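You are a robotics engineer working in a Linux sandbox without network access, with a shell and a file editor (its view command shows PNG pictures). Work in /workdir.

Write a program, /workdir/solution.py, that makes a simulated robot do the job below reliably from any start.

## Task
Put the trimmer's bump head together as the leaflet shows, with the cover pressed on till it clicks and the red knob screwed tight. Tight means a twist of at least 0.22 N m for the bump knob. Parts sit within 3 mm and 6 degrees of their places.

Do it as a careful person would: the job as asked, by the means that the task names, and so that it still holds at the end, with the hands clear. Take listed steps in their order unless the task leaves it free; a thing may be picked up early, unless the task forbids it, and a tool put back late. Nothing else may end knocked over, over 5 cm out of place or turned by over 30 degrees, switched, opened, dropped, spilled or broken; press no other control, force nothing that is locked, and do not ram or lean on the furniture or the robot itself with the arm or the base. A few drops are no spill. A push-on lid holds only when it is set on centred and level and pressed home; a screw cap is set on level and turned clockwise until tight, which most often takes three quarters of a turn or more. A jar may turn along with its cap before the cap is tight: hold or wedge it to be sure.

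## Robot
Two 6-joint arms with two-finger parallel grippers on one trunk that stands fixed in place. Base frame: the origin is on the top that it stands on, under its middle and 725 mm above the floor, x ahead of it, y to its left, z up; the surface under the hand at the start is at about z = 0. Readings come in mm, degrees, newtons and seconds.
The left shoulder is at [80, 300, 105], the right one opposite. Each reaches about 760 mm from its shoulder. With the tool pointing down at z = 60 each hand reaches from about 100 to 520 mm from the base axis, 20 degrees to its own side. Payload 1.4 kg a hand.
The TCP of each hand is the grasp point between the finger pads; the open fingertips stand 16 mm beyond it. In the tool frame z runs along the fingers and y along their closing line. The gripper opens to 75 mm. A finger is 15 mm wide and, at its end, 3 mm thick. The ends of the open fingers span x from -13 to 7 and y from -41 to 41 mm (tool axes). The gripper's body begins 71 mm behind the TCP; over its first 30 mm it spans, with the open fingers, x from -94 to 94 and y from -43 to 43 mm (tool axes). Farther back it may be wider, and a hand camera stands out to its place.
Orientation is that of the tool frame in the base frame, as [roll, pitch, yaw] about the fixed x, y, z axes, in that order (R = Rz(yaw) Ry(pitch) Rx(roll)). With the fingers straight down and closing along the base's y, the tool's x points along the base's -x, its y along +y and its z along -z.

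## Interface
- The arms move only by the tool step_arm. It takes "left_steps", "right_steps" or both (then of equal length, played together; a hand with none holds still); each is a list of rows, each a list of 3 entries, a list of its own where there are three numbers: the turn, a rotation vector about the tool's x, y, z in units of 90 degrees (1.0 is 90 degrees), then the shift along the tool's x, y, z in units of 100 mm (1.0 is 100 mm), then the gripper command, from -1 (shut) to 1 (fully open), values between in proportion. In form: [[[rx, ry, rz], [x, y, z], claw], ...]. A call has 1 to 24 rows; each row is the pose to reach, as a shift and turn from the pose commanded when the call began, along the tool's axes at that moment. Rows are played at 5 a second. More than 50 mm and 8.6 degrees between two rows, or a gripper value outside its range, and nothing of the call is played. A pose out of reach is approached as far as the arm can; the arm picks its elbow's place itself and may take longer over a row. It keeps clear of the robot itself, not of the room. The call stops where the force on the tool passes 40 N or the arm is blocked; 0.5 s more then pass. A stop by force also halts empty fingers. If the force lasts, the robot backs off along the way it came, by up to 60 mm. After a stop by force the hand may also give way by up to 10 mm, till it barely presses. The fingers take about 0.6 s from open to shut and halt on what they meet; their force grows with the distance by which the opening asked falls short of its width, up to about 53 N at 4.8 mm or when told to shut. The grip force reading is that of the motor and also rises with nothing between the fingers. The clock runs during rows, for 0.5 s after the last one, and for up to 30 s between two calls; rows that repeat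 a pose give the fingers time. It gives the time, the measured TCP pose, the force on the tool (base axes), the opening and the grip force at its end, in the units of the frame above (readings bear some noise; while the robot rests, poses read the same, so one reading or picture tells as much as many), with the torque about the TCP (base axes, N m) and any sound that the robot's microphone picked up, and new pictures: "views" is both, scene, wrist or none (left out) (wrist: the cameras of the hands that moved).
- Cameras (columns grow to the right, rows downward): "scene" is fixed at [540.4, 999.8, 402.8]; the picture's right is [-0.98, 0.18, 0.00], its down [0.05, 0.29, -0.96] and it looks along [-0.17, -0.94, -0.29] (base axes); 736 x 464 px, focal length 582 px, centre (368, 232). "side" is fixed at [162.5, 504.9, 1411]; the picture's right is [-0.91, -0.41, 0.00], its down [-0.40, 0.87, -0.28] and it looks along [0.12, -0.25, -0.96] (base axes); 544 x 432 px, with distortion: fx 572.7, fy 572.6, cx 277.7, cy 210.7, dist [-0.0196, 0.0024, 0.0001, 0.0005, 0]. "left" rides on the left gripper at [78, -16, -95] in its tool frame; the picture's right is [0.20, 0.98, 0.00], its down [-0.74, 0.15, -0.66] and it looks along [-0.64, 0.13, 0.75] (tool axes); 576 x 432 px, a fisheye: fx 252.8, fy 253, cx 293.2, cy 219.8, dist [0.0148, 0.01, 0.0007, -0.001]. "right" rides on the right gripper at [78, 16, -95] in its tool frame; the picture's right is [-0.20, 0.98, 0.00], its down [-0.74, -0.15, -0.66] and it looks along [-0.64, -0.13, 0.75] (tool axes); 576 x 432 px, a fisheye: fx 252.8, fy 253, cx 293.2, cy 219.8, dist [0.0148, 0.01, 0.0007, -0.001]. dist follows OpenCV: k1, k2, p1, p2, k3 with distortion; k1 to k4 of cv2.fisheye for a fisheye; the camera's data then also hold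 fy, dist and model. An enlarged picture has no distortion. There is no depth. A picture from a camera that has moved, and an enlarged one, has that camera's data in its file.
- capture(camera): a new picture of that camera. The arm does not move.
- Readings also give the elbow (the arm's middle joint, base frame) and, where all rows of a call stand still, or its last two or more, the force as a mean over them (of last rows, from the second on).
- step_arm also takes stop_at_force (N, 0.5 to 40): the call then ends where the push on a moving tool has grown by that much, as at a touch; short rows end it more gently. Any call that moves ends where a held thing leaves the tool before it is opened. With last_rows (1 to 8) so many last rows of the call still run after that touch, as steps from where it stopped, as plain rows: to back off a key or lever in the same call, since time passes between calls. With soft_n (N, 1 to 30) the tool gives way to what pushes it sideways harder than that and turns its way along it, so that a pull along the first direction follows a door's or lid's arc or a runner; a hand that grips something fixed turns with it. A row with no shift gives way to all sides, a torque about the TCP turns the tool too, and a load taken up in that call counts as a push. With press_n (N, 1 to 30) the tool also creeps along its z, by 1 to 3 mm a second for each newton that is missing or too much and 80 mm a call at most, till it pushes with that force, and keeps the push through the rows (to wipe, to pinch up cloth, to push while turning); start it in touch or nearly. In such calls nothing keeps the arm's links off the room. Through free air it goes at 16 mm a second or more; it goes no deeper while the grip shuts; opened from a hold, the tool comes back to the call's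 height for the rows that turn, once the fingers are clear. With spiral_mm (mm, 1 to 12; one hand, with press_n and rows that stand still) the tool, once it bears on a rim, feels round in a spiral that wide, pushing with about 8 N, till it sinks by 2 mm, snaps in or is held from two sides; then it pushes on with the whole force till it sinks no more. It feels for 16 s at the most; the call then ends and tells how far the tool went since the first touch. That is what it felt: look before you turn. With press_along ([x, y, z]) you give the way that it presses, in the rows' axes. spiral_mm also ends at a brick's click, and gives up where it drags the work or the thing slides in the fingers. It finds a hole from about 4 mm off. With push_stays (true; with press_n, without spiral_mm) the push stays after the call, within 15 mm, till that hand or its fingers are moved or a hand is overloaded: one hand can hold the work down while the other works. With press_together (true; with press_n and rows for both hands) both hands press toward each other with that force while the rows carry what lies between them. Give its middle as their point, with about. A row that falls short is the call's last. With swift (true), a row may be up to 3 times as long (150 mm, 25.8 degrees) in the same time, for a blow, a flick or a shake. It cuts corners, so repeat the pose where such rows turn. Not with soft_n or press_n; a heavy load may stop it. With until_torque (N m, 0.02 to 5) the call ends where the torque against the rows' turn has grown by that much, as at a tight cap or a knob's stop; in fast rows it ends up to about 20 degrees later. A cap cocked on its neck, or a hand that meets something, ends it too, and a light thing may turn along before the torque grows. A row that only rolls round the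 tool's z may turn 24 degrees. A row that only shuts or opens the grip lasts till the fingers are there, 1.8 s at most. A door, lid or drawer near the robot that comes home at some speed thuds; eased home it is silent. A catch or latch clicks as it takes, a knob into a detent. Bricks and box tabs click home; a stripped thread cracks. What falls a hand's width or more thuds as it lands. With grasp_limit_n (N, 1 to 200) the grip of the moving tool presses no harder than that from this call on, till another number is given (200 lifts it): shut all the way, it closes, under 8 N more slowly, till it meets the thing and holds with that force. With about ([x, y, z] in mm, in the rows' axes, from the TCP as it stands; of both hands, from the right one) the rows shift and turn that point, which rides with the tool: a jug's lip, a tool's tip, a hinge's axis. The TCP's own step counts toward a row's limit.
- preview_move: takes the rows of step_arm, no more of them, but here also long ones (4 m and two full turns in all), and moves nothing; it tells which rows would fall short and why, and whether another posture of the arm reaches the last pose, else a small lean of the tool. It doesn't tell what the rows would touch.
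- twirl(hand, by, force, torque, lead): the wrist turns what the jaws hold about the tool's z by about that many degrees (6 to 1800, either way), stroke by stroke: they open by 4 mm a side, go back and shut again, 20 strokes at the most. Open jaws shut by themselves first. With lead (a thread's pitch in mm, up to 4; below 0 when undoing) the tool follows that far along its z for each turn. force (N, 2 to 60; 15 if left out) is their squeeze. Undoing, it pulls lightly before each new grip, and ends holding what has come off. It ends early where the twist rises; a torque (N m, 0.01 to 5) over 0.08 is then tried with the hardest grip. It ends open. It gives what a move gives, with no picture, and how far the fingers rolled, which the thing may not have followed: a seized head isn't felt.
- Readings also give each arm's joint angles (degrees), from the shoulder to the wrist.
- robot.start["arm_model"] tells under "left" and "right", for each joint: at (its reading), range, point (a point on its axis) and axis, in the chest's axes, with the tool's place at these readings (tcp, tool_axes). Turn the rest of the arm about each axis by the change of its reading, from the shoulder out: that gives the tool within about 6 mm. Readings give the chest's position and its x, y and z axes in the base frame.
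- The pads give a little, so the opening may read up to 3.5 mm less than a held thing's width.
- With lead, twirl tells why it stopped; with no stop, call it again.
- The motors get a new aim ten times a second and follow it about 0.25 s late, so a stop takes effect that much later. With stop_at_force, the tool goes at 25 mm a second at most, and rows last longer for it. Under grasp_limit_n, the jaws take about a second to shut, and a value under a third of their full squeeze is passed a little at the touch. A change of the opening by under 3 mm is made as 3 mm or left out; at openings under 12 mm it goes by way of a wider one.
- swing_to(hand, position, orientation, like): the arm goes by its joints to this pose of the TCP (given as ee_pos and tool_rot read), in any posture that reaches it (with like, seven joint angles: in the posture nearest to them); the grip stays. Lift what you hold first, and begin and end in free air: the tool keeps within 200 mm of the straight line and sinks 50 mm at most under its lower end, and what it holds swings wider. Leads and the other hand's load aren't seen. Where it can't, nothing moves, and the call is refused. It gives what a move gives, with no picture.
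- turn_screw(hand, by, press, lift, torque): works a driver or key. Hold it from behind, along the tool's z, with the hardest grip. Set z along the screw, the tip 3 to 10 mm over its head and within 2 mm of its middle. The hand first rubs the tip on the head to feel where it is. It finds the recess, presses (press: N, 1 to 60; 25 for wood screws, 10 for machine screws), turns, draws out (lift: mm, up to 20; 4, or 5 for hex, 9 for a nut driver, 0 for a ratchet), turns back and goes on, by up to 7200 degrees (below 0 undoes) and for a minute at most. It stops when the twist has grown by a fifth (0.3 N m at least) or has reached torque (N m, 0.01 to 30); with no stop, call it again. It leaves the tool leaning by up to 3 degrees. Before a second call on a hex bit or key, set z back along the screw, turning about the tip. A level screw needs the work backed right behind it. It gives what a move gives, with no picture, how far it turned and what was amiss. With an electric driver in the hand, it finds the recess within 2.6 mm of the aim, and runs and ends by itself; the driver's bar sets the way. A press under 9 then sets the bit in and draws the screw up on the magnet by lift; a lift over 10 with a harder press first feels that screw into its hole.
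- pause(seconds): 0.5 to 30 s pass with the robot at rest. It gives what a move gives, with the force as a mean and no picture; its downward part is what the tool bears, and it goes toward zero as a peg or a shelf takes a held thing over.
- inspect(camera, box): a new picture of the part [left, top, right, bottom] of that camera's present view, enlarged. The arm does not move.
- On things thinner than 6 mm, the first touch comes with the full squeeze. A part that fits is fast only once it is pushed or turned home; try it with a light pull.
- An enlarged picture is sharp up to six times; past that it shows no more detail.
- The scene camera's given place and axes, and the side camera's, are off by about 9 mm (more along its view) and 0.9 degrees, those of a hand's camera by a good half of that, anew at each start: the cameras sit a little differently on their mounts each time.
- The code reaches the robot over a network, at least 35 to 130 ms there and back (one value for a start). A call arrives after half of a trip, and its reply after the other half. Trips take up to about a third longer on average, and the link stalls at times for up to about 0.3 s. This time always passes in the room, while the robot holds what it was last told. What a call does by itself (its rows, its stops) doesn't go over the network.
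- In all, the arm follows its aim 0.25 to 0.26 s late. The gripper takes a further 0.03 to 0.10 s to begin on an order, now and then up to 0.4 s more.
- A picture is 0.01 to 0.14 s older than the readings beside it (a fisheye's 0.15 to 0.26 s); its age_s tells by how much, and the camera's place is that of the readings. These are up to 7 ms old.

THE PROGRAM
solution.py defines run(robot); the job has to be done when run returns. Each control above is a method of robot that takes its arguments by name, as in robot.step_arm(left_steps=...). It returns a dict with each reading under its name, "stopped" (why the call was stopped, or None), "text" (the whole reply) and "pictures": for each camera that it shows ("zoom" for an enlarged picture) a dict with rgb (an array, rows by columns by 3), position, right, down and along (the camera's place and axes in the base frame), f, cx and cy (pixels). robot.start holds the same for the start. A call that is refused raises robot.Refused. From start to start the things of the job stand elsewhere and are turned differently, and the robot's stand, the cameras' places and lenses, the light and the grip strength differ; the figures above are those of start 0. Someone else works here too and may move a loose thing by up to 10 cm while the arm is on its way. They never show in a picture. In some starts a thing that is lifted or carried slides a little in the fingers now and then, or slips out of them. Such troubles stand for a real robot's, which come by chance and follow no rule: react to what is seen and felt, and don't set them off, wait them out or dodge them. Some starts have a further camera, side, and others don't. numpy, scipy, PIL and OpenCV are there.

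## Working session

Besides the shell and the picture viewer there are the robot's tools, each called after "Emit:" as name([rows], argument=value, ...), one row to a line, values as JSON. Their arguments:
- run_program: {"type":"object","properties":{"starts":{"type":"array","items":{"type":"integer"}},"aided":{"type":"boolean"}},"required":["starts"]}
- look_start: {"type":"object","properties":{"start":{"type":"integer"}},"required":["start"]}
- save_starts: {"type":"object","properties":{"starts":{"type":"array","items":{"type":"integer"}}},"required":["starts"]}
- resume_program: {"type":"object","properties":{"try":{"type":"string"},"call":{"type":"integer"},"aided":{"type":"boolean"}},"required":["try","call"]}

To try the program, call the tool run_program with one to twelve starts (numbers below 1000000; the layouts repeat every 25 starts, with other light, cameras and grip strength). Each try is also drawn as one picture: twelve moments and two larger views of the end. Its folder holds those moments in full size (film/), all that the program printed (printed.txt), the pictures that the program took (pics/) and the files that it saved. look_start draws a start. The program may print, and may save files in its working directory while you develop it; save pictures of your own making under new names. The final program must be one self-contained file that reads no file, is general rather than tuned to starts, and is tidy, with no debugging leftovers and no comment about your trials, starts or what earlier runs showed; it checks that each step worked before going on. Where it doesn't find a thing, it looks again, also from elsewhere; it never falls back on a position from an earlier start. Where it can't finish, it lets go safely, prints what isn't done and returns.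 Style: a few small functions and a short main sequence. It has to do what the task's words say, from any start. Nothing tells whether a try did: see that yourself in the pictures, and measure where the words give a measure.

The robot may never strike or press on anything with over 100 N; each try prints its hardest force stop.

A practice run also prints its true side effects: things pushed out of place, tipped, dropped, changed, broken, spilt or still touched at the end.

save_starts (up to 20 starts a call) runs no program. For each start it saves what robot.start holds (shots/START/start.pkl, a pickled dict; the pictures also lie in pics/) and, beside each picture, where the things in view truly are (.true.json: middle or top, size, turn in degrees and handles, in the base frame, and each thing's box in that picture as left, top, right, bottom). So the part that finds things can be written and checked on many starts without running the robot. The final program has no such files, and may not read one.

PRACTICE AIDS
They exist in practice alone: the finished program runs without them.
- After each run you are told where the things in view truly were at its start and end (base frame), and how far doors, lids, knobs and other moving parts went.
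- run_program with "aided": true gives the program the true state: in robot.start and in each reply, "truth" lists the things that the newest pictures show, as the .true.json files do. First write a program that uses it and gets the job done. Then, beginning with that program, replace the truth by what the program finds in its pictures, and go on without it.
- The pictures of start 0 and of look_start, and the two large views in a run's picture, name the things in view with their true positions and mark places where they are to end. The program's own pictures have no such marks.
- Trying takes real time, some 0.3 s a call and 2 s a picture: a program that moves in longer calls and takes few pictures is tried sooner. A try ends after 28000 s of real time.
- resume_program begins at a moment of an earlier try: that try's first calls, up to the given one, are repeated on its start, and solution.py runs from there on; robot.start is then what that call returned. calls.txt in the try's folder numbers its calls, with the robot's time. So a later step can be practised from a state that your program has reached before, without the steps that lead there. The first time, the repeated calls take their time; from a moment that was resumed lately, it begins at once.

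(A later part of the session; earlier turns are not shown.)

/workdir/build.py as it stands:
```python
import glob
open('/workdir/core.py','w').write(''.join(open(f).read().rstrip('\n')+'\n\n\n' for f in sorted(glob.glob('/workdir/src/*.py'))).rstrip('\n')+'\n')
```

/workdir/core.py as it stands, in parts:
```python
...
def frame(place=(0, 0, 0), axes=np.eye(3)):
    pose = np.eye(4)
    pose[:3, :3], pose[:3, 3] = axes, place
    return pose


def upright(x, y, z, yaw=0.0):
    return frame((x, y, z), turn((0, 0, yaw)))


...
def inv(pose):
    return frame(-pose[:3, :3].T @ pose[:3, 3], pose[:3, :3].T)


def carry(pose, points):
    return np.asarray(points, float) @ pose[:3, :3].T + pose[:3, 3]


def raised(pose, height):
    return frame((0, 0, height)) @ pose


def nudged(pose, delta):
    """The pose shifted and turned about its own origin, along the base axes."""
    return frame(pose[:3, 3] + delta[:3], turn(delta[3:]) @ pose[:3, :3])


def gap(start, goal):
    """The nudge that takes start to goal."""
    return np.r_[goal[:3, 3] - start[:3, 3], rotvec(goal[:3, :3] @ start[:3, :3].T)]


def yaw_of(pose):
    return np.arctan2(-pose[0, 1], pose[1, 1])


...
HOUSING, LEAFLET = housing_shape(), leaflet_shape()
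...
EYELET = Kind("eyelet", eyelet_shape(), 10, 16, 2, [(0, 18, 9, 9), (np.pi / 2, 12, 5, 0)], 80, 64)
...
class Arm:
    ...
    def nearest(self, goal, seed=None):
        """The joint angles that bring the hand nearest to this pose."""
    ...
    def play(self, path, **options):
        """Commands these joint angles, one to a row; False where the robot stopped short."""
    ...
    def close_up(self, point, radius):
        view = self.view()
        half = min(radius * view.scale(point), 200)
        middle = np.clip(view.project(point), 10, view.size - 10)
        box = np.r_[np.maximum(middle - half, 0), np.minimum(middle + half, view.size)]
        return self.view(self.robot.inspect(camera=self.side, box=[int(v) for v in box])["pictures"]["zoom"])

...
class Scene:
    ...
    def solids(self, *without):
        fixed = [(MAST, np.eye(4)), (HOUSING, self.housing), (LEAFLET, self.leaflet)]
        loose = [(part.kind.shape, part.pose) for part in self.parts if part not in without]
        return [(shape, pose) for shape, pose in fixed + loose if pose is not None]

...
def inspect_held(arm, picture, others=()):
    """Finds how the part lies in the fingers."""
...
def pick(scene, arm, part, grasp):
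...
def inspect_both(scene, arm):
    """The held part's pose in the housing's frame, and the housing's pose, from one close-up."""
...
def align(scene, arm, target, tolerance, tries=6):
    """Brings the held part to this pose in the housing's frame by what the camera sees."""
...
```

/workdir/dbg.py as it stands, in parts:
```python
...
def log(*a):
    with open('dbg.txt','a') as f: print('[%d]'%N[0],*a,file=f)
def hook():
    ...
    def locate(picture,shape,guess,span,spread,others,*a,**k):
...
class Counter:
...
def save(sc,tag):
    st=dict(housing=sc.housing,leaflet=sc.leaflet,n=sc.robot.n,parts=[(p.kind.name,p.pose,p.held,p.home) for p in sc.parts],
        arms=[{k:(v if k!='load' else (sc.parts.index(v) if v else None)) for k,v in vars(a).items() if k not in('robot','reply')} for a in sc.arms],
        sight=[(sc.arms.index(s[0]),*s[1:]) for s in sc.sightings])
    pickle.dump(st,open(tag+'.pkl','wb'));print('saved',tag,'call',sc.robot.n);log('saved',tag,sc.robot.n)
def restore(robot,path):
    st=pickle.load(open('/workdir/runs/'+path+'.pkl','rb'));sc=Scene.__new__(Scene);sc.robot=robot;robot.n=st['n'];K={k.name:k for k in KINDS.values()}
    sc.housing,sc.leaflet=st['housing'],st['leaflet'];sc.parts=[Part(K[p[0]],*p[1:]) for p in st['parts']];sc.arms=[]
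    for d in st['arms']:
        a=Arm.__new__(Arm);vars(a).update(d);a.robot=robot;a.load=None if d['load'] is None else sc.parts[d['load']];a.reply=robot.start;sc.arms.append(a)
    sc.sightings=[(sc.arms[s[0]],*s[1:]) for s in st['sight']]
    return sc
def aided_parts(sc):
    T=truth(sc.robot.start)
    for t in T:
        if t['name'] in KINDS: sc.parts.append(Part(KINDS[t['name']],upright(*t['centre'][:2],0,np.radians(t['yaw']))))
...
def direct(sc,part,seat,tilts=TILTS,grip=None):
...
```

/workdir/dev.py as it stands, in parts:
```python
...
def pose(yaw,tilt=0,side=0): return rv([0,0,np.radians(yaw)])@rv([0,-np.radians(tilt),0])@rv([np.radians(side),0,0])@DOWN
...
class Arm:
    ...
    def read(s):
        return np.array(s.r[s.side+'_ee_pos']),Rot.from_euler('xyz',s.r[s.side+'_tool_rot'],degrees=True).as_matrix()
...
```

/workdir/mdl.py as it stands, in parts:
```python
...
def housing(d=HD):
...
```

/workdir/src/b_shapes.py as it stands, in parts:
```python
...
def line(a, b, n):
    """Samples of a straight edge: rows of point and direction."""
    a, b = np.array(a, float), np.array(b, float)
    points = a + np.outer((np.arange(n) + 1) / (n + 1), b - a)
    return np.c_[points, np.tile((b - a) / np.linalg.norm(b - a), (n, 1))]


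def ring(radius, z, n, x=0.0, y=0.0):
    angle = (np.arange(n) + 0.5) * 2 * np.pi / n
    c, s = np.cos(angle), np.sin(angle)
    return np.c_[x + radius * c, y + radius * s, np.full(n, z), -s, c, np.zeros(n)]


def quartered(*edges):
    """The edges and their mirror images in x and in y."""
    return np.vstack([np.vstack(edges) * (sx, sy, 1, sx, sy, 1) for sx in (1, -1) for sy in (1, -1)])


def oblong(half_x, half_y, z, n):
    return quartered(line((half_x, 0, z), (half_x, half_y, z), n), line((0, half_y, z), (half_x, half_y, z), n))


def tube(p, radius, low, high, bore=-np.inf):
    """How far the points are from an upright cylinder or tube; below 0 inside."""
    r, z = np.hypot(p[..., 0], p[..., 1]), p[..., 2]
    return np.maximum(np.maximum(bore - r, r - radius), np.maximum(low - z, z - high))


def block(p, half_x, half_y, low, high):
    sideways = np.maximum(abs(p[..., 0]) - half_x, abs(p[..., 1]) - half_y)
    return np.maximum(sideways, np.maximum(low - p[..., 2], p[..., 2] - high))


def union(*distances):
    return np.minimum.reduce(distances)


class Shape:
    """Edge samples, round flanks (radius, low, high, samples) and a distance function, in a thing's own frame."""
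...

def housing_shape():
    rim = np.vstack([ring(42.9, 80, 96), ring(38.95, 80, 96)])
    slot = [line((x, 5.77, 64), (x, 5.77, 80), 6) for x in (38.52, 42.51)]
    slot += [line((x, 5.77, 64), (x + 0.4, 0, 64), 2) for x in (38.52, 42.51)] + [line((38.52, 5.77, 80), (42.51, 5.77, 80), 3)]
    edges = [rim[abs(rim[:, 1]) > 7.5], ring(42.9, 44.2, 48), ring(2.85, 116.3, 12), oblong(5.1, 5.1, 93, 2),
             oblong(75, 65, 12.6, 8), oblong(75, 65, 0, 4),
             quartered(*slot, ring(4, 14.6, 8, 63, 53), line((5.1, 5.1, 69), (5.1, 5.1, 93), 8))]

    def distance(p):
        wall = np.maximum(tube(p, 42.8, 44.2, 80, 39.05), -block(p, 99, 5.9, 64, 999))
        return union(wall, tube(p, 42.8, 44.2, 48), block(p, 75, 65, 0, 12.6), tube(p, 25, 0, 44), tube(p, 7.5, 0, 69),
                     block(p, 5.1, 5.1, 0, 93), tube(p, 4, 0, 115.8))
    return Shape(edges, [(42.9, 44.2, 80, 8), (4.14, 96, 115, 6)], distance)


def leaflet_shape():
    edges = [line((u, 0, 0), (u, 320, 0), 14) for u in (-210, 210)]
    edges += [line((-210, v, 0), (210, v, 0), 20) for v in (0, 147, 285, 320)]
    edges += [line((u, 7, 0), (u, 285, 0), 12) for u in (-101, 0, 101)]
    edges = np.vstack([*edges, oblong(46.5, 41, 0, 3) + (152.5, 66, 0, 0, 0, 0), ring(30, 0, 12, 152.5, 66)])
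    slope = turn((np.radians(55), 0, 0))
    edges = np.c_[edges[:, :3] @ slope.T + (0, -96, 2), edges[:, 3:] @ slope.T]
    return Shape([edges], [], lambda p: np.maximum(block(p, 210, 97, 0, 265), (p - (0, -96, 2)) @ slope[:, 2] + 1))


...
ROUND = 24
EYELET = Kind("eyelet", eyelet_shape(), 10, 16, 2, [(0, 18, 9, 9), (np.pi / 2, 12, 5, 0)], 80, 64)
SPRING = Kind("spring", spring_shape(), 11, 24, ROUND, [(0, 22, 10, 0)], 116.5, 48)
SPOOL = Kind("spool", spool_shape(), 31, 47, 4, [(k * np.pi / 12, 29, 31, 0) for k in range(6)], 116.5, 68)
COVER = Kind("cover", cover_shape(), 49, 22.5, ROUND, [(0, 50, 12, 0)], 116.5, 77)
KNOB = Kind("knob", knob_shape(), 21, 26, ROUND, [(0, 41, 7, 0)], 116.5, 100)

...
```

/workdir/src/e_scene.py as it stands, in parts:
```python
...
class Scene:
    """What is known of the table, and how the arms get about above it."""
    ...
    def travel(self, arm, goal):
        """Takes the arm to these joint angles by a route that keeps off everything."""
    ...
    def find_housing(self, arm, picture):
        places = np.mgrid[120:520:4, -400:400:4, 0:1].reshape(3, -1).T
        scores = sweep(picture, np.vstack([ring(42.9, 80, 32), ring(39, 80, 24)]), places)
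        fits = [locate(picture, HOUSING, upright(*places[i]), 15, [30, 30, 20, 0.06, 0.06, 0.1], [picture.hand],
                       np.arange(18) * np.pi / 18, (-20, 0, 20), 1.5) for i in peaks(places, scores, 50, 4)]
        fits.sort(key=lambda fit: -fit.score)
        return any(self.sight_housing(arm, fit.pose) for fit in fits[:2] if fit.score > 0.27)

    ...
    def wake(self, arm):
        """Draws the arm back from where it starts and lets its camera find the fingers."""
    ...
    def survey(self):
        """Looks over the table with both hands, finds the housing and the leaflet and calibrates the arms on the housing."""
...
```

```bash
cd /workdir && grep -v "^\[[0-9]*\] play left {} None" runs/017_start12/dbg.txt | cut -c1-330 | head -90; cat runs/017_start12/calls.txt | sed -n 55,70p | cut -c1-200
```

```text
[0] plan left 18 6.000000000000026
[1] fit eyelet 0.41 [467.9 384.3  -4.3] moved [-5.1  8.3 -4.3] [-0.  -0.1  0.1]
[2] fit eyelet 0.53 [466.2 384.5  -2.2] moved [-1.7  0.2  2.1] [ 0.2 -0.1  0.1]
[3] fit eyelet 0.50 [465.7 384.3  -3.8] moved [-0.5 -0.2 -1.6] [ 0.2 -0.1  0. ]
[4] fit eyelet 0.45 [467.2 383.3  17.1] moved [ 1.1 -1.1  0.4] [ 0.4  0.4 -0.2]
[4] held [-1.6 -0.  -0.3 -0.   0.5  0.2]
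[5] fit eyelet 0.49 [297.8 162.6  94. ] moved [ 0.2  0.4 -1.8] [ 0.3 -0.2 -0.1]
[5] fit housing 0.53 [267.3 131.9  -1.4] moved [-1.  -0.8 -1.4] [ 0.3 -0.3 -0.1]
[6] fit eyelet 0.47 [295.2 159.8  80.6] moved [ 0.1  0.2 -0.3] [ 0.1 -0.1  0.4]
[6] fit housing 0.54 [266.6 131.   -1.2] moved [-1.6 -1.6 -1.2] [ 0.3 -0.3 -0.2]
[7] fit eyelet 0.47 [294.2 159.8  79.2] moved [ 0.2  0.3 -0.3] [0.2 0.  0.1]
[7] fit housing 0.55 [266.3 130.8  -1.1] moved [-2.  -1.8 -1.1] [ 0.4 -0.3 -0.3]
[7] seen [40.9  0.7 80. ]
[7] saved above18 58
[7] play left {'press_n': 6, 'spiral_mm': 4, 'press_along': [np.float64(0.10856455812138245), np.float64(0.007465836650641547), np.float64(0.9940613653105199)]} None [] at [292.3 157.2 105. ] F [-0.9, 0.3, 7.8] [0.15, 0.04, -0.05] w 16.9 t 110.3
[7] t: 110.3
left_ee_pos: [295.7, 150.6, 109.1]
left_tool_rot: [-176.1, 6.0, -132.4]
left_contact_force: [-0.9, 0.3, 7.8]
left_mean force: [-0.37, 0.68, 8.72]
left_ft_torque: [0.15, 0.04, -0.05]
left_width: 16.9
left_gripper_force: 60.2
left_joint angles: [26.5, -0.9, 0.0, 108.5, 67.0, 94.7, 73.7]
left_elbow: [74.1, 293.1, 369.0]
right_ee_pos: [253.7, -302.8, 224.6]
right_tool_rot: [-177.7, 21.6, -172.4]
right_contact_force: [0.3, 0.0, -0.2]
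right_mean force: [0.48, -0.07, 0.45]
right_ft_torque: [0.02, -0.03, 0.03]
right_width: 75.1
right_gripper_force: 0.3
right_joint angles: [0.4, -22.1, 0.0, 98.9, 81.5, 89.7, -6.6]
right_elbow: [-19.0, -301.0, 349.9]
left joints allow a turn about the tool's z of: [200.0, -40.0]
the left tool went since the first touch: [-0.2, -0.4, 0.3]
chest position: [0.1, -0.1, 104.9]
chest axes: [[1.0, 0.0, 0.0001], [0.0, 1.0, 0.0], [-0.0001, 0.0, 1.0]]
[8] fit eyelet 0.48 [294.8 158.   78.1] moved [-0.2 -0.5  0.6] [-0.1 -0.6  0.3]
[8] fit housing 0.56 [267.1 132.1  -1.5] moved [-1.2 -0.5 -1.5] [ 0.4 -0.3  0.1]
[8] seen [-1.8 -1.6 15.3 -2.8 -0.6  0.1]
[8] t: 112.7
left_ee_pos: [295.0, 150.4, 109.5]
left_tool_rot: [-176.2, 5.9, -132.6]
left_contact_force: [-0.1, 0.9, -0.5]
left_mean force: [-0.98, 0.34, -0.15]
left_ft_torque: [-0.01, 0.03, 0.01]
left_width: 22.9
left_gripper_force: 0.0
left_joint angles: [26.6, -1.0, 0.0, 108.4, 67.2, 94.6, 73.6]
left_elbow: [74.1, 293.1, 369.0]
right_ee_pos: [253.7, -302.8, 224.5]
right_tool_rot: [-177.7, 21.6, -172.4]
right_contact_force: [0.3, -0.1, 1.4]
right_mean force: [0.3, -0.15, 0.66]
right_ft_torque: [0.0, -0.01, 0.02]
right_width: 75.1
right_gripper_force: 0.1
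right_joint angles: [0.4, -22.1, 0.0, 98.9, 81.5, 89.7, -6.6]
right_elbow: [-19.0, -301.0, 349.9]
left joints allow a turn about the tool's z of: [200.0, -40.0]
chest position: [0.1, -0.1, 104.9]
chest axes: [[1.0, 0.0, 0.0], [0.0, 1.0, 0.0], [0.0, 0.0, 1.0]]
[8] plan left 12 6.000000000000026
[9] fit eyelet 0.42 [373.1 109.2  -3.5] moved [-1.9  5.2 -3.5] [ 0.1 -0.1  0.4]
[10] fit eyelet 0.41 [373.  109.4  -2.9] moved [-0.   0.2  0.6] [ 0.1 -0.  -0.1]
[11] fit eyelet 0.45 [372.4 110.3  -2.3] moved [-0.7  0.9  0.7] [ 0.1  0.1 -2. ]
[12] fit eyelet 0.34 [372.6 109.6  17.9] moved [-0.2 -1.7  0.4] [ 0.4 -0.1  0.4]
[12] held [-1.8  0.4 -0.3 -0.   0.4 -0.4]
[13] fit eyelet 0.34 [237.1 106.   81.1] moved [-0.5 -0.4  0. ] [ 0.5  0.3 -0.1]
[13] fit housing 0.54 [266.5 131.7   0.6] moved [-1.7 -1.   0.6] [-0.3 -0.1 -0. ]
[14] fit eyelet 0.34 [238.5 104.6  84.2] moved [-0.6  1.   1.2] [-0.2 -0.1  0.1]
[14] fit housing 0.52 [266.3 131.1   0.6] moved [-2.  -1.5  0.6] [-0.3 -0.2 -0.1]
[15] fit eyelet 0.36 [237.  102.7  82.9] moved [ 0.4 -0.2 -0.4] [-0.1 -0.1 -0.1]
[15] fit housing 0.54 [266.2 130.8   0.6] moved [-2.  -1.9  0.6] [-0.4 -0.1 -0. ]
[15] seen [-40.8   0.6  82.2]
[15] saved above12 82
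[15] play left {'press_n': 6, 'spiral_mm': 4, 'press_along': [np.float64(0.12623706277316177), np.float64(0.0010391950587795564), np.float64(0.9919995584958871)]} None [] at [237.2 103.  100.2] F [-3.0, 1.8, 6.1] [0.1, -0.03, 0.09] w 10.4 t 157.2
[15] t: 157.2
left_ee_pos: [236.2, 95.8, 103.6]
left_tool_rot: [-179.0, 8.7, 136.6]
left_contact_force: [-3.0, 1.8, 6.1]
left_mean force: [-0.42, 0.32, 8.77]
left_ft_torque: [0.1, -0.03, 0.09]
left_width: 10.4
left_gripper_force: 59.8
left_joint angles: [48.3, 1.2, 0.0, 107.4, 62.7, 89.7, 4.8]
left_elbow: [77.0, 281.0, 369.1]
right_ee_pos: [253.5, -303.3, 224.4]
right_tool_rot: [-177.7, 21.6, -172.6]
55 89.7 s inspect
56 91.3 s step_arm
57 91.3 s inspect
58 93.0 s step_arm
59 110.3 s step_arm
60 110.4 s inspect
61 112.7 s step_arm
62 112.8 s inspect
63 114.8 s step_arm
64 114.8 s capture
65 120.3 s step_arm
66 122.5 s step_arm
67 122.6 s inspect
68 124.2 s step_arm
69 124.3 s inspect
70 125.9 s step_arm
```

View /workdir/runs/017_start12/film.png

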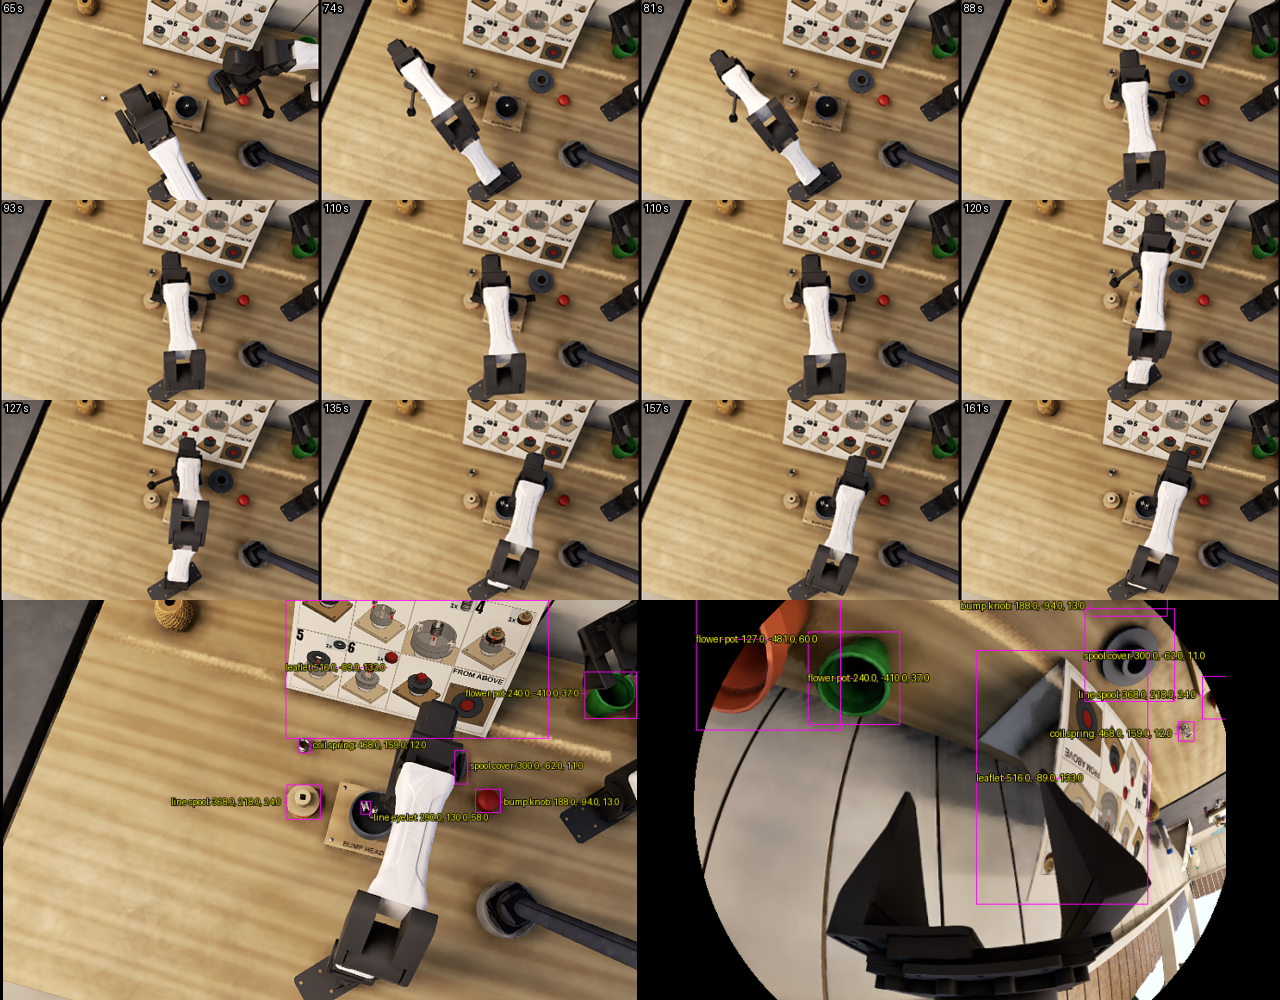

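```bash
cd /workdir && grep -E "seen|first touch|\[1[5-9]\]" runs/017_start12/dbg.txt | cut -c1-200; ls runs/017_start12/pics | grep png | tr '\n' ' '; cd runs/017_start12; python3 ../../tools_m.py ../../tmp/m.png 2 1 fits/008.jpg fits/016.jpg $(ls pics/*zoom.png | tail -1) $(ls pics/*zoom.png | sed -n 9p)
```

```text
[7] seen [40.9  0.7 80. ]
the left tool went since the first touch: [-0.2, -0.4, 0.3]
[8] seen [-1.8 -1.6 15.3 -2.8 -0.6  0.1]
[15] fit eyelet 0.36 [237.  102.7  82.9] moved [ 0.4 -0.2 -0.4] [-0.1 -0.1 -0.1]
[15] fit housing 0.54 [266.2 130.8   0.6] moved [-2.  -1.9  0.6] [-0.4 -0.1 -0. ]
[15] play left {} None [] at [236.2 103.8 102.9] F [-1.1, 0.3, -1.0] [0.03, 0.07, 0.02] w 10.4 t 139.7
[15] seen [-40.8   0.6  82.2]
[15] saved above12 82
[15] play left {'press_n': 6, 'spiral_mm': 4, 'press_along': [np.float64(0.12623706277316177), np.float64(0.0010391950587795564), np.float64(0.9919995584958871)]} None [] at [237.2 103.  100.2] F [-3.
[15] t: 157.2
the left tool went since the first touch: [0.2, -0.4, 0.0]
[16] fit eyelet 0.36 [237.9 102.4  80.7] moved [-0.6  0.3  0.8] [-0.1 -0.3  0.1]
[16] fit housing 0.54 [266.4 131.6  -0.2] moved [-1.9 -1.1 -0.2] [-0.4 -0.   0. ]
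[16] seen [-0.8 -0.6 16.7 -1.3 -0.6 -0.4]
[16] play left {} None [] at [237.2 102.   90.7] F [-0.6, 0.5, 1.0] [0.03, 0.04, 0.01] w 17.5 t 159.0
[16] t: 159.0
[16] play left {} None [] at [237.9 100.7 125.6] F [1.0, -0.2, -0.2] [0.0, 0.01, 0.01] w 17.5 t 161.0
[16] saved s1 88
054_zoom.png 056_zoom.png 058_zoom.png 063_zoom.png 066_zoom.png 068_zoom.png 070_zoom.png 075_zoom.png 077_zoom.png 079_left.png 083_zoom.png 085_zoom.png 087_zoom.png 092_zoom.png 095_zoom.png 097_zoom.png 099_zoom.png 103_zoom.png 105_zoom.png 107_left.png 
```

View /workdir/tmp/m.png

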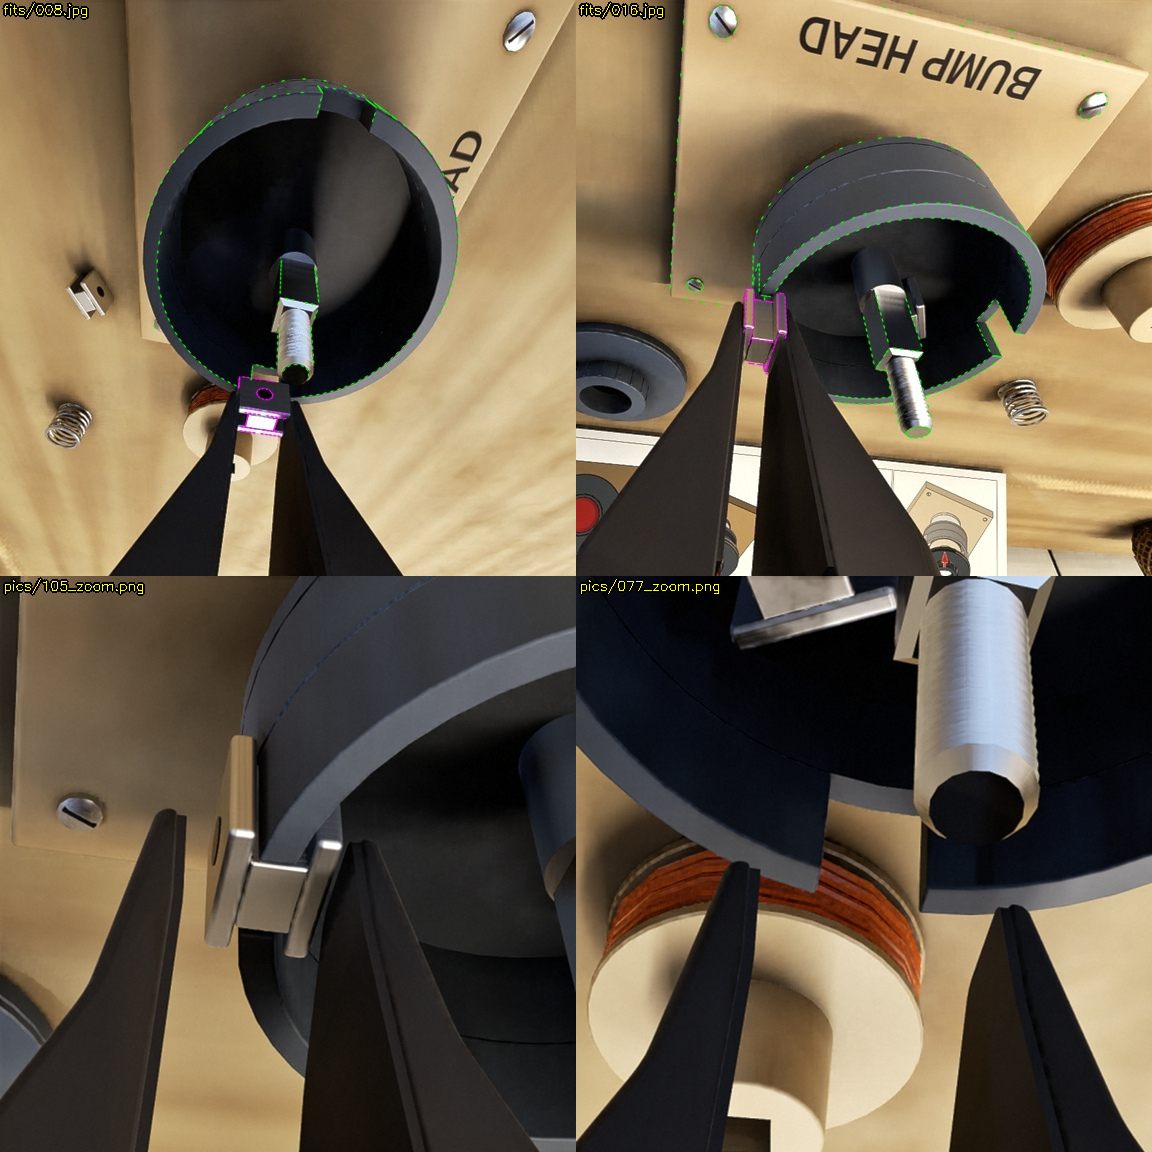

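```bash
cd /workdir && python3 - <<'E'
import re
p='src/b_shapes.py';s=open(p).read()
a=s.index('def housing_shape');b=s.index('def leaflet_shape')
s=s[:a]+'''def housing_shape():
    rim = np.vstack([ring(42.9, 82, 96), ring(38.95, 82, 96)])
    slot = [line((x, 5.77, 66), (x, 5.77, 82), 6) for x in (38.52, 42.51)]
    slot += [line((x, 5.77, 66), (x + 0.4, 0, 66), 2) for x in (38.52, 42.51)] + [line((38.52, 5.77, 82), (42.51, 5.77, 82), 3)]
    edges = [rim[abs(rim[:, 1]) > 7.5], ring(42.9, 46.2, 48), ring(2.85, 118.3, 12), oblong(5.1, 5.1, 95, 2),
             oblong(75, 65, 14.6, 8), oblong(75, 65, 2, 4),
             quartered(*slot, ring(4, 16.6, 8, 63, 53), line((5.1, 5.1, 71), (5.1, 5.1, 95), 8))]

    def distance(p):
        wall = np.maximum(tube(p, 42.8, 46.2, 82, 39.05), -block(p, 99, 5.9, 66, 999))
        return union(wall, tube(p, 42.8, 46.2, 50), block(p, 75, 65, 2, 14.6), tube(p, 25, 0, 46), tube(p, 7.5, 0, 71),
                     block(p, 5.1, 5.1, 0, 95), tube(p, 4, 0, 117.8))
    return Shape(edges, [(42.9, 46.2, 82, 8), (4.14, 98, 117, 6)], distance)


'''+s[b:]
s=s.replace('(np.pi / 2, 12, 5, 0)], 80, 64)','(np.pi / 2, 12, 5, 0)], 82, 66)').replace('116.5, 48)','118.5, 50)').replace('116.5, 68)','118.5, 72)').replace('116.5, 77)','118.5, 79)').replace('116.5, 100)','118.5, 102)')
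open(p,'w').write(s)
p='src/e_scene.py';s=open(p).read()
s=s.replace('ring(42.9, 80, 32), ring(39, 80, 24)','ring(42.9, 82, 32), ring(39, 82, 24)')
open(p,'w').write(s)
E
python3 build.py; cat > solution.py <<'E'
import sys; sys.path.insert(0,'/workdir')
from dbg import *
def run(robot):
    hook();robot=Counter(robot);sc=Scene(robot)
    for a in sc.arms: sc.wake(a)
    sc.survey();aided_parts(sc);save(sc,'s0')
    part=sc.parts[0]
    a,g,seat=direct(sc,part,upright(40.3,0,66),grip=18)
    pick(sc,a,part,g);log('held',gap(inv(g.tool),part.held)*(1,1,1,57,57,57))
    sc.travel(a,a.nearest(sc.housing@raised(seat,30)@inv(part.held)))
    seen=align(sc,a,raised(seat,22),.7,2);log('seen',seen[:3,3]);save(sc,'above')
    goal=a.hand(a.aim);off=goal[:3,3]-a.base;rad=off*(1,1,0)/np.hypot(*off[:2]);side=np.cross((0,0,1),rad)
    for dx,dy in [(0,0)]*3+[(.5,0),(1,0),(0,.5),(0,1),(0,0),(-.5,-.5)]:
        G=nudged(goal,np.r_[rad*dx+side*dy,0,0,0])
        offs=[(0,0,4),side*5+(0,0,8),side*6+(0,0,9),side*2+(0,0,9),(0,0,9),(0,0,7),(0,0,4.5),(0,0,2),(0,0,0),(0,0,0)]
        a.play([a.nearest(nudged(G,np.r_[o,0,0,0]),a.aim) for o in offs])
        seen,H=inspect_both(sc,a)
        # hand in the housing frame by vision only
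        hand=inv(H)@a.hand();d=sc.housing[:3,:3]@carry(hand,(0,0,20))
        r=a.hand()[:3,3]-goal[:3,3]
        print(dx,dy,'seen %.2f %.2f %.2f'%(d@rad,d@side,d[2]),'read %.2f %.2f %.2f'%(r@rad,r@side,r[2]))
E
```

```text
(no output)
```

Emit:
run_program(starts=[12], aided=true)

```text
start 12: the program ran to its end; ended at 126 s after 74 calls; force stops 0; side effects: head eyelet0 is still touched; picture: runs/018_start12/film.png
truly, at the start (base frame, mm): line eyelet middle [473.0, 376.0, 8.0], turned 137.0 degrees; line eyelet middle [375.0, 104.0, 8.0], turned 163.0 degrees; coil spring middle [468.0, 159.0, 12.0], turned -112.0 degrees; line spool middle [368.0, 218.0, 24.0], turned 53.0 degrees; spool cover middle [300.0, -62.0, 11.0], turned -41.0 degrees; bump knob middle [188.0, -94.0, 13.0], turned 96.0 degrees; flower pot middle [240.0, -410.0, 37.0], turned -135.0 degrees; flower pot middle [127.0, -481.0, 60.0], turned -135.0 degrees; leaflet middle [516.0, -89.0, 133.0], turned -136.0 degrees
truly, at the end (base frame, mm): line eyelet middle [296.0, 155.0, 96.0], turned -135.0 degrees; line eyelet middle [375.0, 104.0, 8.0], turned 163.0 degrees; coil spring middle [468.0, 159.0, 12.0], turned -112.0 degrees; line spool middle [368.0, 218.0, 24.0], turned 53.0 degrees; spool cover middle [300.0, -62.0, 11.0], turned -41.0 degrees; bump knob middle [188.0, -94.0, 13.0], turned 96.0 degrees; flower pot middle [240.0, -410.0, 37.0], turned -135.0 degrees; flower pot middle [127.0, -481.0, 60.0], turned -135.0 degrees; leaflet middle [516.0, -89.0, 133.0], turned -136.0 degrees
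saved s0 call 41
saved above call 56
0 0 seen 9.36 38.99 93.15 read 0.13 -0.43 0.44
0 0 seen 9.41 39.21 92.83 read 0.17 0.06 0.03
0 0 seen 9.31 39.79 93.19 read 0.10 0.37 0.23
0.5 0 seen 9.28 38.91 93.52 read 0.06 -0.13 0.54
1 0 seen 10.04 39.06 94.30 read 0.68 0.02 1.42
0 0.5 seen 8.79 40.16 93.37 read -0.39 0.77 0.64
0 1 seen 8.96 40.94 93.36 read -0.31 1.75 0.63
0 0 seen 8.76 39.97 93.21 read -0.45 0.85 0.44
-0.5 -0.5 seen 8.35 39.36 93.05 read -0.94 -0.04 0.14
```

```bash
cd /workdir && cat >> dbg.py <<'E'
def peck(a,G,height):
    off=G[:3,3]-a.base;side=np.cross((0,0,1),off/np.hypot(*off[:2]))
    here=a.hand(a.aim);up=G[2,3]+height-here[2,3]
    poses=[raised(here,z) for z in np.linspace(0,up,4)[1:]]+[nudged(G,np.r_[side*s+(0,0,height),0,0,0]) for s in (5,6,2,0)]
    poses+=[raised(G,z) for z in np.linspace(height,0,int(height/2.5)+2)[1:]]+[G]
    return a.play([a.nearest(p,a.aim) for p in poses])
def both(sc,a):
    part=a.load;point=carry(a.hand()@part.held,(0,0,0))
    pic=a.close_up((point+carry(sc.housing,(0,0,70)))/2,70 if part.kind is EYELET else 90)
    keep=part.held;pose=inspect_held(a,pic,sc.solids());part.held=keep
    fit=core.locate(pic,HOUSING,sc.housing,10,[4,4,3,.005,.005,.01],[pic.hand,(part.kind.shape,pose),*sc.solids()],grain=.6)
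    B=inv(fit.pose);return B@pose,B@a.hand(),carry(B,pic.pose[:3,3]),fit.pose
E
cat > solution.py <<'E'
import sys; sys.path.insert(0,'/workdir')
from dbg import *
def run(robot):
    hook();robot=Counter(robot);sc=restore(robot,'018_start12/above');a=sc.arms[0];part=a.load
    seen,hand,eye,H=both(sc,a);sx=np.sign(seen[0,3]);R=H[:3,:3]
    G0=nudged(a.hand(a.aim),np.r_[R@((sx*40.3,0,76)-seen[:3,3]),0,0,0])
    held=None
    for dx,dy in [(4,0),(-3.5,0),(0,2.5),(0,-2.5),(0,0),(0,0),(1,0),(1.5,0),(2,0),(-1,0),(-1.5,0),(-2,0),(0,.7),(0,1.2),(0,-.7),(0,-1.2),(1,.7),(0,0)]:
        peck(a,nudged(G0,np.r_[R@(dx,dy,0),0,0,0]),11)
        seen,hand,eye,H=both(sc,a);c=carry(seen,(0,0,8))
        k=(90-eye[2])/(c[2]-eye[2]);rim=eye+(c-eye)*k
        if held is None:
            held=carry(inv(hand),rim);G0=nudged(G0,np.r_[R@((sx*40.3+dx,dy,90)-rim)*(1,1,0),0,0,0]);part.held=inv(hand)@frame(rim-c)@seen
        print('%4.1f %4.1f'%(dx,dy),'mono',c,'onrim',rim[:2],'byhand',carry(hand,held),'ang',np.degrees(gap(upright(0,0,0,round(yaw_of(seen)/np.pi)*np.pi),seen)[3:]),'lag %.1f'%gap(a.hand(),a.hand(a.aim))[2])
E
```

```text
(no output)
```

Emit:
resume_program(try="018_start12", call=56)

```text
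start 12: the program ran to its end; ended at 163 s after 37 calls; force stops 0; side effects: head eyelet0 is still touched; picture: runs/019_start12/film.png
truly, at the start (base frame, mm): line eyelet middle [473.0, 376.0, 8.0], turned 137.0 degrees; line eyelet middle [375.0, 104.0, 8.0], turned 163.0 degrees; coil spring middle [468.0, 159.0, 12.0], turned -112.0 degrees; line spool middle [368.0, 218.0, 24.0], turned 53.0 degrees; spool cover middle [300.0, -62.0, 11.0], turned -41.0 degrees; bump knob middle [188.0, -94.0, 13.0], turned 96.0 degrees; flower pot middle [240.0, -410.0, 37.0], turned -135.0 degrees; flower pot middle [127.0, -481.0, 60.0], turned -135.0 degrees; leaflet middle [516.0, -89.0, 133.0], turned -136.0 degrees
truly, at the end (base frame, mm): line eyelet middle [297.0, 156.0, 87.0], turned -135.0 degrees; line eyelet middle [375.0, 104.0, 8.0], turned 163.0 degrees; coil spring middle [468.0, 159.0, 12.0], turned -112.0 degrees; line spool middle [368.0, 218.0, 24.0], turned 53.0 degrees; spool cover middle [300.0, -62.0, 11.0], turned -41.0 degrees; bump knob middle [188.0, -94.0, 13.0], turned 96.0 degrees; flower pot middle [240.0, -410.0, 37.0], turned -135.0 degrees; flower pot middle [127.0, -481.0, 60.0], turned -135.0 degrees; leaflet middle [516.0, -89.0, 133.0], turned -136.0 degrees
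 4.0  0.0 mono [44.2  0.5 88.6] onrim [42.9  0.3] byhand [42.9  0.3 90. ] ang [ 0.1 -0.1  0.5] lag -3.7
-3.5  0.0 mono [37.9  0.4 89.1] onrim [37.   0.2] byhand [36.9  0.3 90.2] ang [ 0.1 -0.3  0.5] lag -3.9
 0.0  2.5 mono [41.5  2.4 89.2] onrim [40.8  2.2] byhand [40.7  2.3 90.1] ang [ 0.  -0.2  0.5] lag -4.0
 0.0 -2.5 mono [40.9 -2.1 88.9] onrim [39.9 -2.3] byhand [39.7 -2.3 90.1] ang [ 0.1 -0.2  0.6] lag -3.8
 0.0  0.0 mono [41.4 -0.1 85.1] onrim [36.8 -1. ] byhand [40.3 -0.2 86.3] ang [ 0.3 -0.1  0.4] lag -0.1
 0.0  0.0 mono [41.8  0.4 88.6] onrim [40.5  0.1] byhand [40.5  0.1 90. ] ang [ 0.3 -0.3  0.7] lag -3.7
 1.0  0.0 mono [42.7  0.7 88.8] onrim [41.6  0.4] byhand [41.5  0.4 90. ] ang [ 0.5 -0.1  0.5] lag -3.7
 1.5  0.0 mono [42.9 -0.1 89. ] onrim [41.9 -0.3] byhand [41.9 -0.2 90. ] ang [ 0.1 -0.2  0.6] lag -3.7
 2.0  0.0 mono [44.1  0.2 88.7] onrim [42.8 -0.1] byhand [42.8 -0.1 90. ] ang [ 0.1 -0.2  0.5] lag -3.6
-1.0  0.0 mono [40.5  0.1 88.7] onrim [39.3 -0.1] byhand [39.1 -0.1 90. ] ang [ 0.3 -0.2  0.5] lag -4.0
-1.5  0.0 mono [40.3 -0.2 88.9] onrim [39.2 -0.4] byhand [39.1 -0.5 90.1] ang [ 0.5 -0.1  0.4] lag -3.9
-2.0  0.0 mono [39.  -0.1 88.9] onrim [38.  -0.3] byhand [37.7 -0.4 90.1] ang [ 0.2 -0.3  0.4] lag -4.0
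 0.0  0.7 mono [41.4  0.9 85.8] onrim [37.4  0.1] byhand [40.2  0.7 86.9] ang [ 0.1 -0.2  0.4] lag -0.9
 0.0  1.2 mono [41.7  1.1 88.8] onrim [40.5  0.8] byhand [40.4  0.8 90. ] ang [ 0.3 -0.2  0.7] lag -3.8
 0.0 -0.7 mono [41.9  0.3 88.7] onrim [40.6  0. ] byhand [40.6  0.  90. ] ang [ 0.2 -0.3  0.6] lag -3.6
 0.0 -1.2 mono [41.4 -1.  88.9] onrim [40.3 -1.2] byhand [40.2 -1.3 90. ] ang [ 0.  -0.3  0.6] lag -3.5
 1.0  0.7 mono [43.1  0.9 88.9] onrim [42.   0.7] byhand [41.9  0.8 90. ] ang [ 0.3 -0.2  0.6] lag -3.6
 0.0  0.0 mono [41.3 -0.1 86.3] onrim [37.8 -0.9] byhand [40.2 -0.3 87.3] ang [ 0.3 -0.2  0.4] lag -1.2
```

```bash
cd /workdir && cat > solution.py <<'E'
import sys; sys.path.insert(0,'/workdir')
from dbg import *
def run(robot):
    hook();robot=Counter(robot);sc=restore(robot,'018_start12/above');a=sc.arms[0];part=a.load
    seen,hand,eye,H=both(sc,a);sx=np.sign(seen[0,3]);R=H[:3,:3]
    G0=nudged(a.hand(a.aim),np.r_[R@((sx*39.9,0,76)-seen[:3,3]),0,0,0])
    peck(a,nudged(G0,np.r_[R@(4,0,0),0,0,0]),11)
    seen,hand,eye,H=both(sc,a);c=carry(seen,(0,0,8));rim=eye+(c-eye)*(90-eye[2])/(c[2]-eye[2])
    held=carry(inv(hand),rim);G0=nudged(G0,np.r_[R@((sx*39.9+4,0,90)-rim)*(1,1,0),0,0,0]);part.held=inv(hand)@frame(rim-c)@seen
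    ref=a.hand()[:3,3]-R@rim
    def where(): return R.T@(a.hand()[:3,3]-ref)-(39.9,0,90)
    for depth in (0,-3):
      for dx,dy in [(1.5,0),(-1.5,0),(0,1.8),(1.3,-1.5)]:
        G=nudged(G0,np.r_[R@(dx,dy,depth),0,0,0]);peck(a,G,11-depth);out=[where()]
        t=np.arange(1,49)/48;amp=5*np.minimum(1,np.minimum(t*3,(1-t)*6))
        offs=np.c_[amp*np.sin(t*2*np.pi*4),amp*np.cos(t*2*np.pi*4),0*t]
        for k in range(0,48,6):
            a.play([a.nearest(nudged(G,np.r_[R@o,0,0,0]),a.aim) for o in offs[k:k+6]]);out.append(where())
            if out[-1][2]<-2: break
        print(depth,dx,dy,*out)
E
```

```text
(no output)
```

Emit:
resume_program(try="018_start12", call=56)

```text
start 12: the program ran to its end; ended at 221 s after 64 calls; force stops 0; side effects: head eyelet0 is still touched; picture: runs/020_start12/film.png
truly, at the start (base frame, mm): line eyelet middle [473.0, 376.0, 8.0], turned 137.0 degrees; line eyelet middle [375.0, 104.0, 8.0], turned 163.0 degrees; coil spring middle [468.0, 159.0, 12.0], turned -112.0 degrees; line spool middle [368.0, 218.0, 24.0], turned 53.0 degrees; spool cover middle [300.0, -62.0, 11.0], turned -41.0 degrees; bump knob middle [188.0, -94.0, 13.0], turned 96.0 degrees; flower pot middle [240.0, -410.0, 37.0], turned -135.0 degrees; flower pot middle [127.0, -481.0, 60.0], turned -135.0 degrees; leaflet middle [516.0, -89.0, 133.0], turned -136.0 degrees
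truly, at the end (base frame, mm): line eyelet middle [299.0, 156.0, 90.0], turned -135.0 degrees; line eyelet middle [375.0, 104.0, 8.0], turned 163.0 degrees; coil spring middle [468.0, 159.0, 12.0], turned -112.0 degrees; line spool middle [368.0, 218.0, 24.0], turned 53.0 degrees; spool cover middle [300.0, -62.0, 11.0], turned -41.0 degrees; bump knob middle [188.0, -94.0, 13.0], turned 96.0 degrees; flower pot middle [240.0, -410.0, 37.0], turned -135.0 degrees; flower pot middle [127.0, -481.0, 60.0], turned -135.0 degrees; leaflet middle [516.0, -89.0, 133.0], turned -136.0 degrees
0 1.5 0 [1.9 0.2 0. ] [ 1.9  0.2 -0.1] [2.7 0.8 0.3] [ 0.1 -0.9 -0.4] [ 1.2  1.4 -3.8]
0 -1.5 0 [-1.5  0.6  0.3] [-1.6  0.3  0.1] [-0.6  1.3  0.4] [-1.8 -0.1 -0. ] [-2.1  0.4  0.3] [-1.8 -0.6  0.2] [-2.   0.7  0.4] [-1.3  0.1  0.2] [-1.2  0.5  0.2]
0 0 1.8 [ 0.6  2.  -0.1] [ 0.3  1.9 -0.1] [0.7 2.7 0.1] [-0.4  1.6  0.1] [1.  2.8 0.1] [0.8 1.3 0.1] [0.9 2.7 0.4] [ 0.1  1.8 -0. ] [0.6 2.  0. ]
0 1.3 -1.5 [ 2.4 -0.4  0. ] [ 2.  -0.6 -0.1] [ 2.5 -0.   0.1] [ 2.2 -1.1 -0.2] [ 2.9  0.3 -0. ] [ 1.8 -1.1 -0.2] [2.3 0.1 0.1] [ 2.  -0.8 -0.1] [ 2.  -0.6  0. ]
-3 1.5 0 [ 2.6  0.4 -0.2] [ 2.4  0.3 -0.2] [3.5 1.4 0. ] [ 1.9  0.4 -0.3] [3.5 1.8 0.2] [ 2.2  0.4 -0.2] [2.4 1.2 0. ] [ 1.5  0.1 -0.4] [ 1.6  0.5 -0.2]
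-3 -1.5 0 [-0.5  0.5 -5.3] [-0.6  0.3 -6.3]
-3 0 1.8 [ 0.2  2.  -0. ] [ 0.1  1.9 -0.1] [1.1 2.5 0.1] [ 0.2  1.5 -0.3] [1.7 3.2 0. ] [ 0.4  1.7 -0.2] [1.6 3.2 0.2] [ 0.5  1.8 -0.2] [ 0.7  2.1 -0.1]
-3 1.3 -1.5 [ 2.2 -0.6 -0.2] [ 2.  -0.6 -0.3] [ 2.7  0.1 -0.1] [ 2.1 -1.  -0.1] [ 2.9 -0.  -0.1] [ 1.9 -1.1 -0.3] [ 2.5 -0.2  0.1] [ 1.8 -1.4 -0.3] [ 2.  -1.1 -0.2]
```

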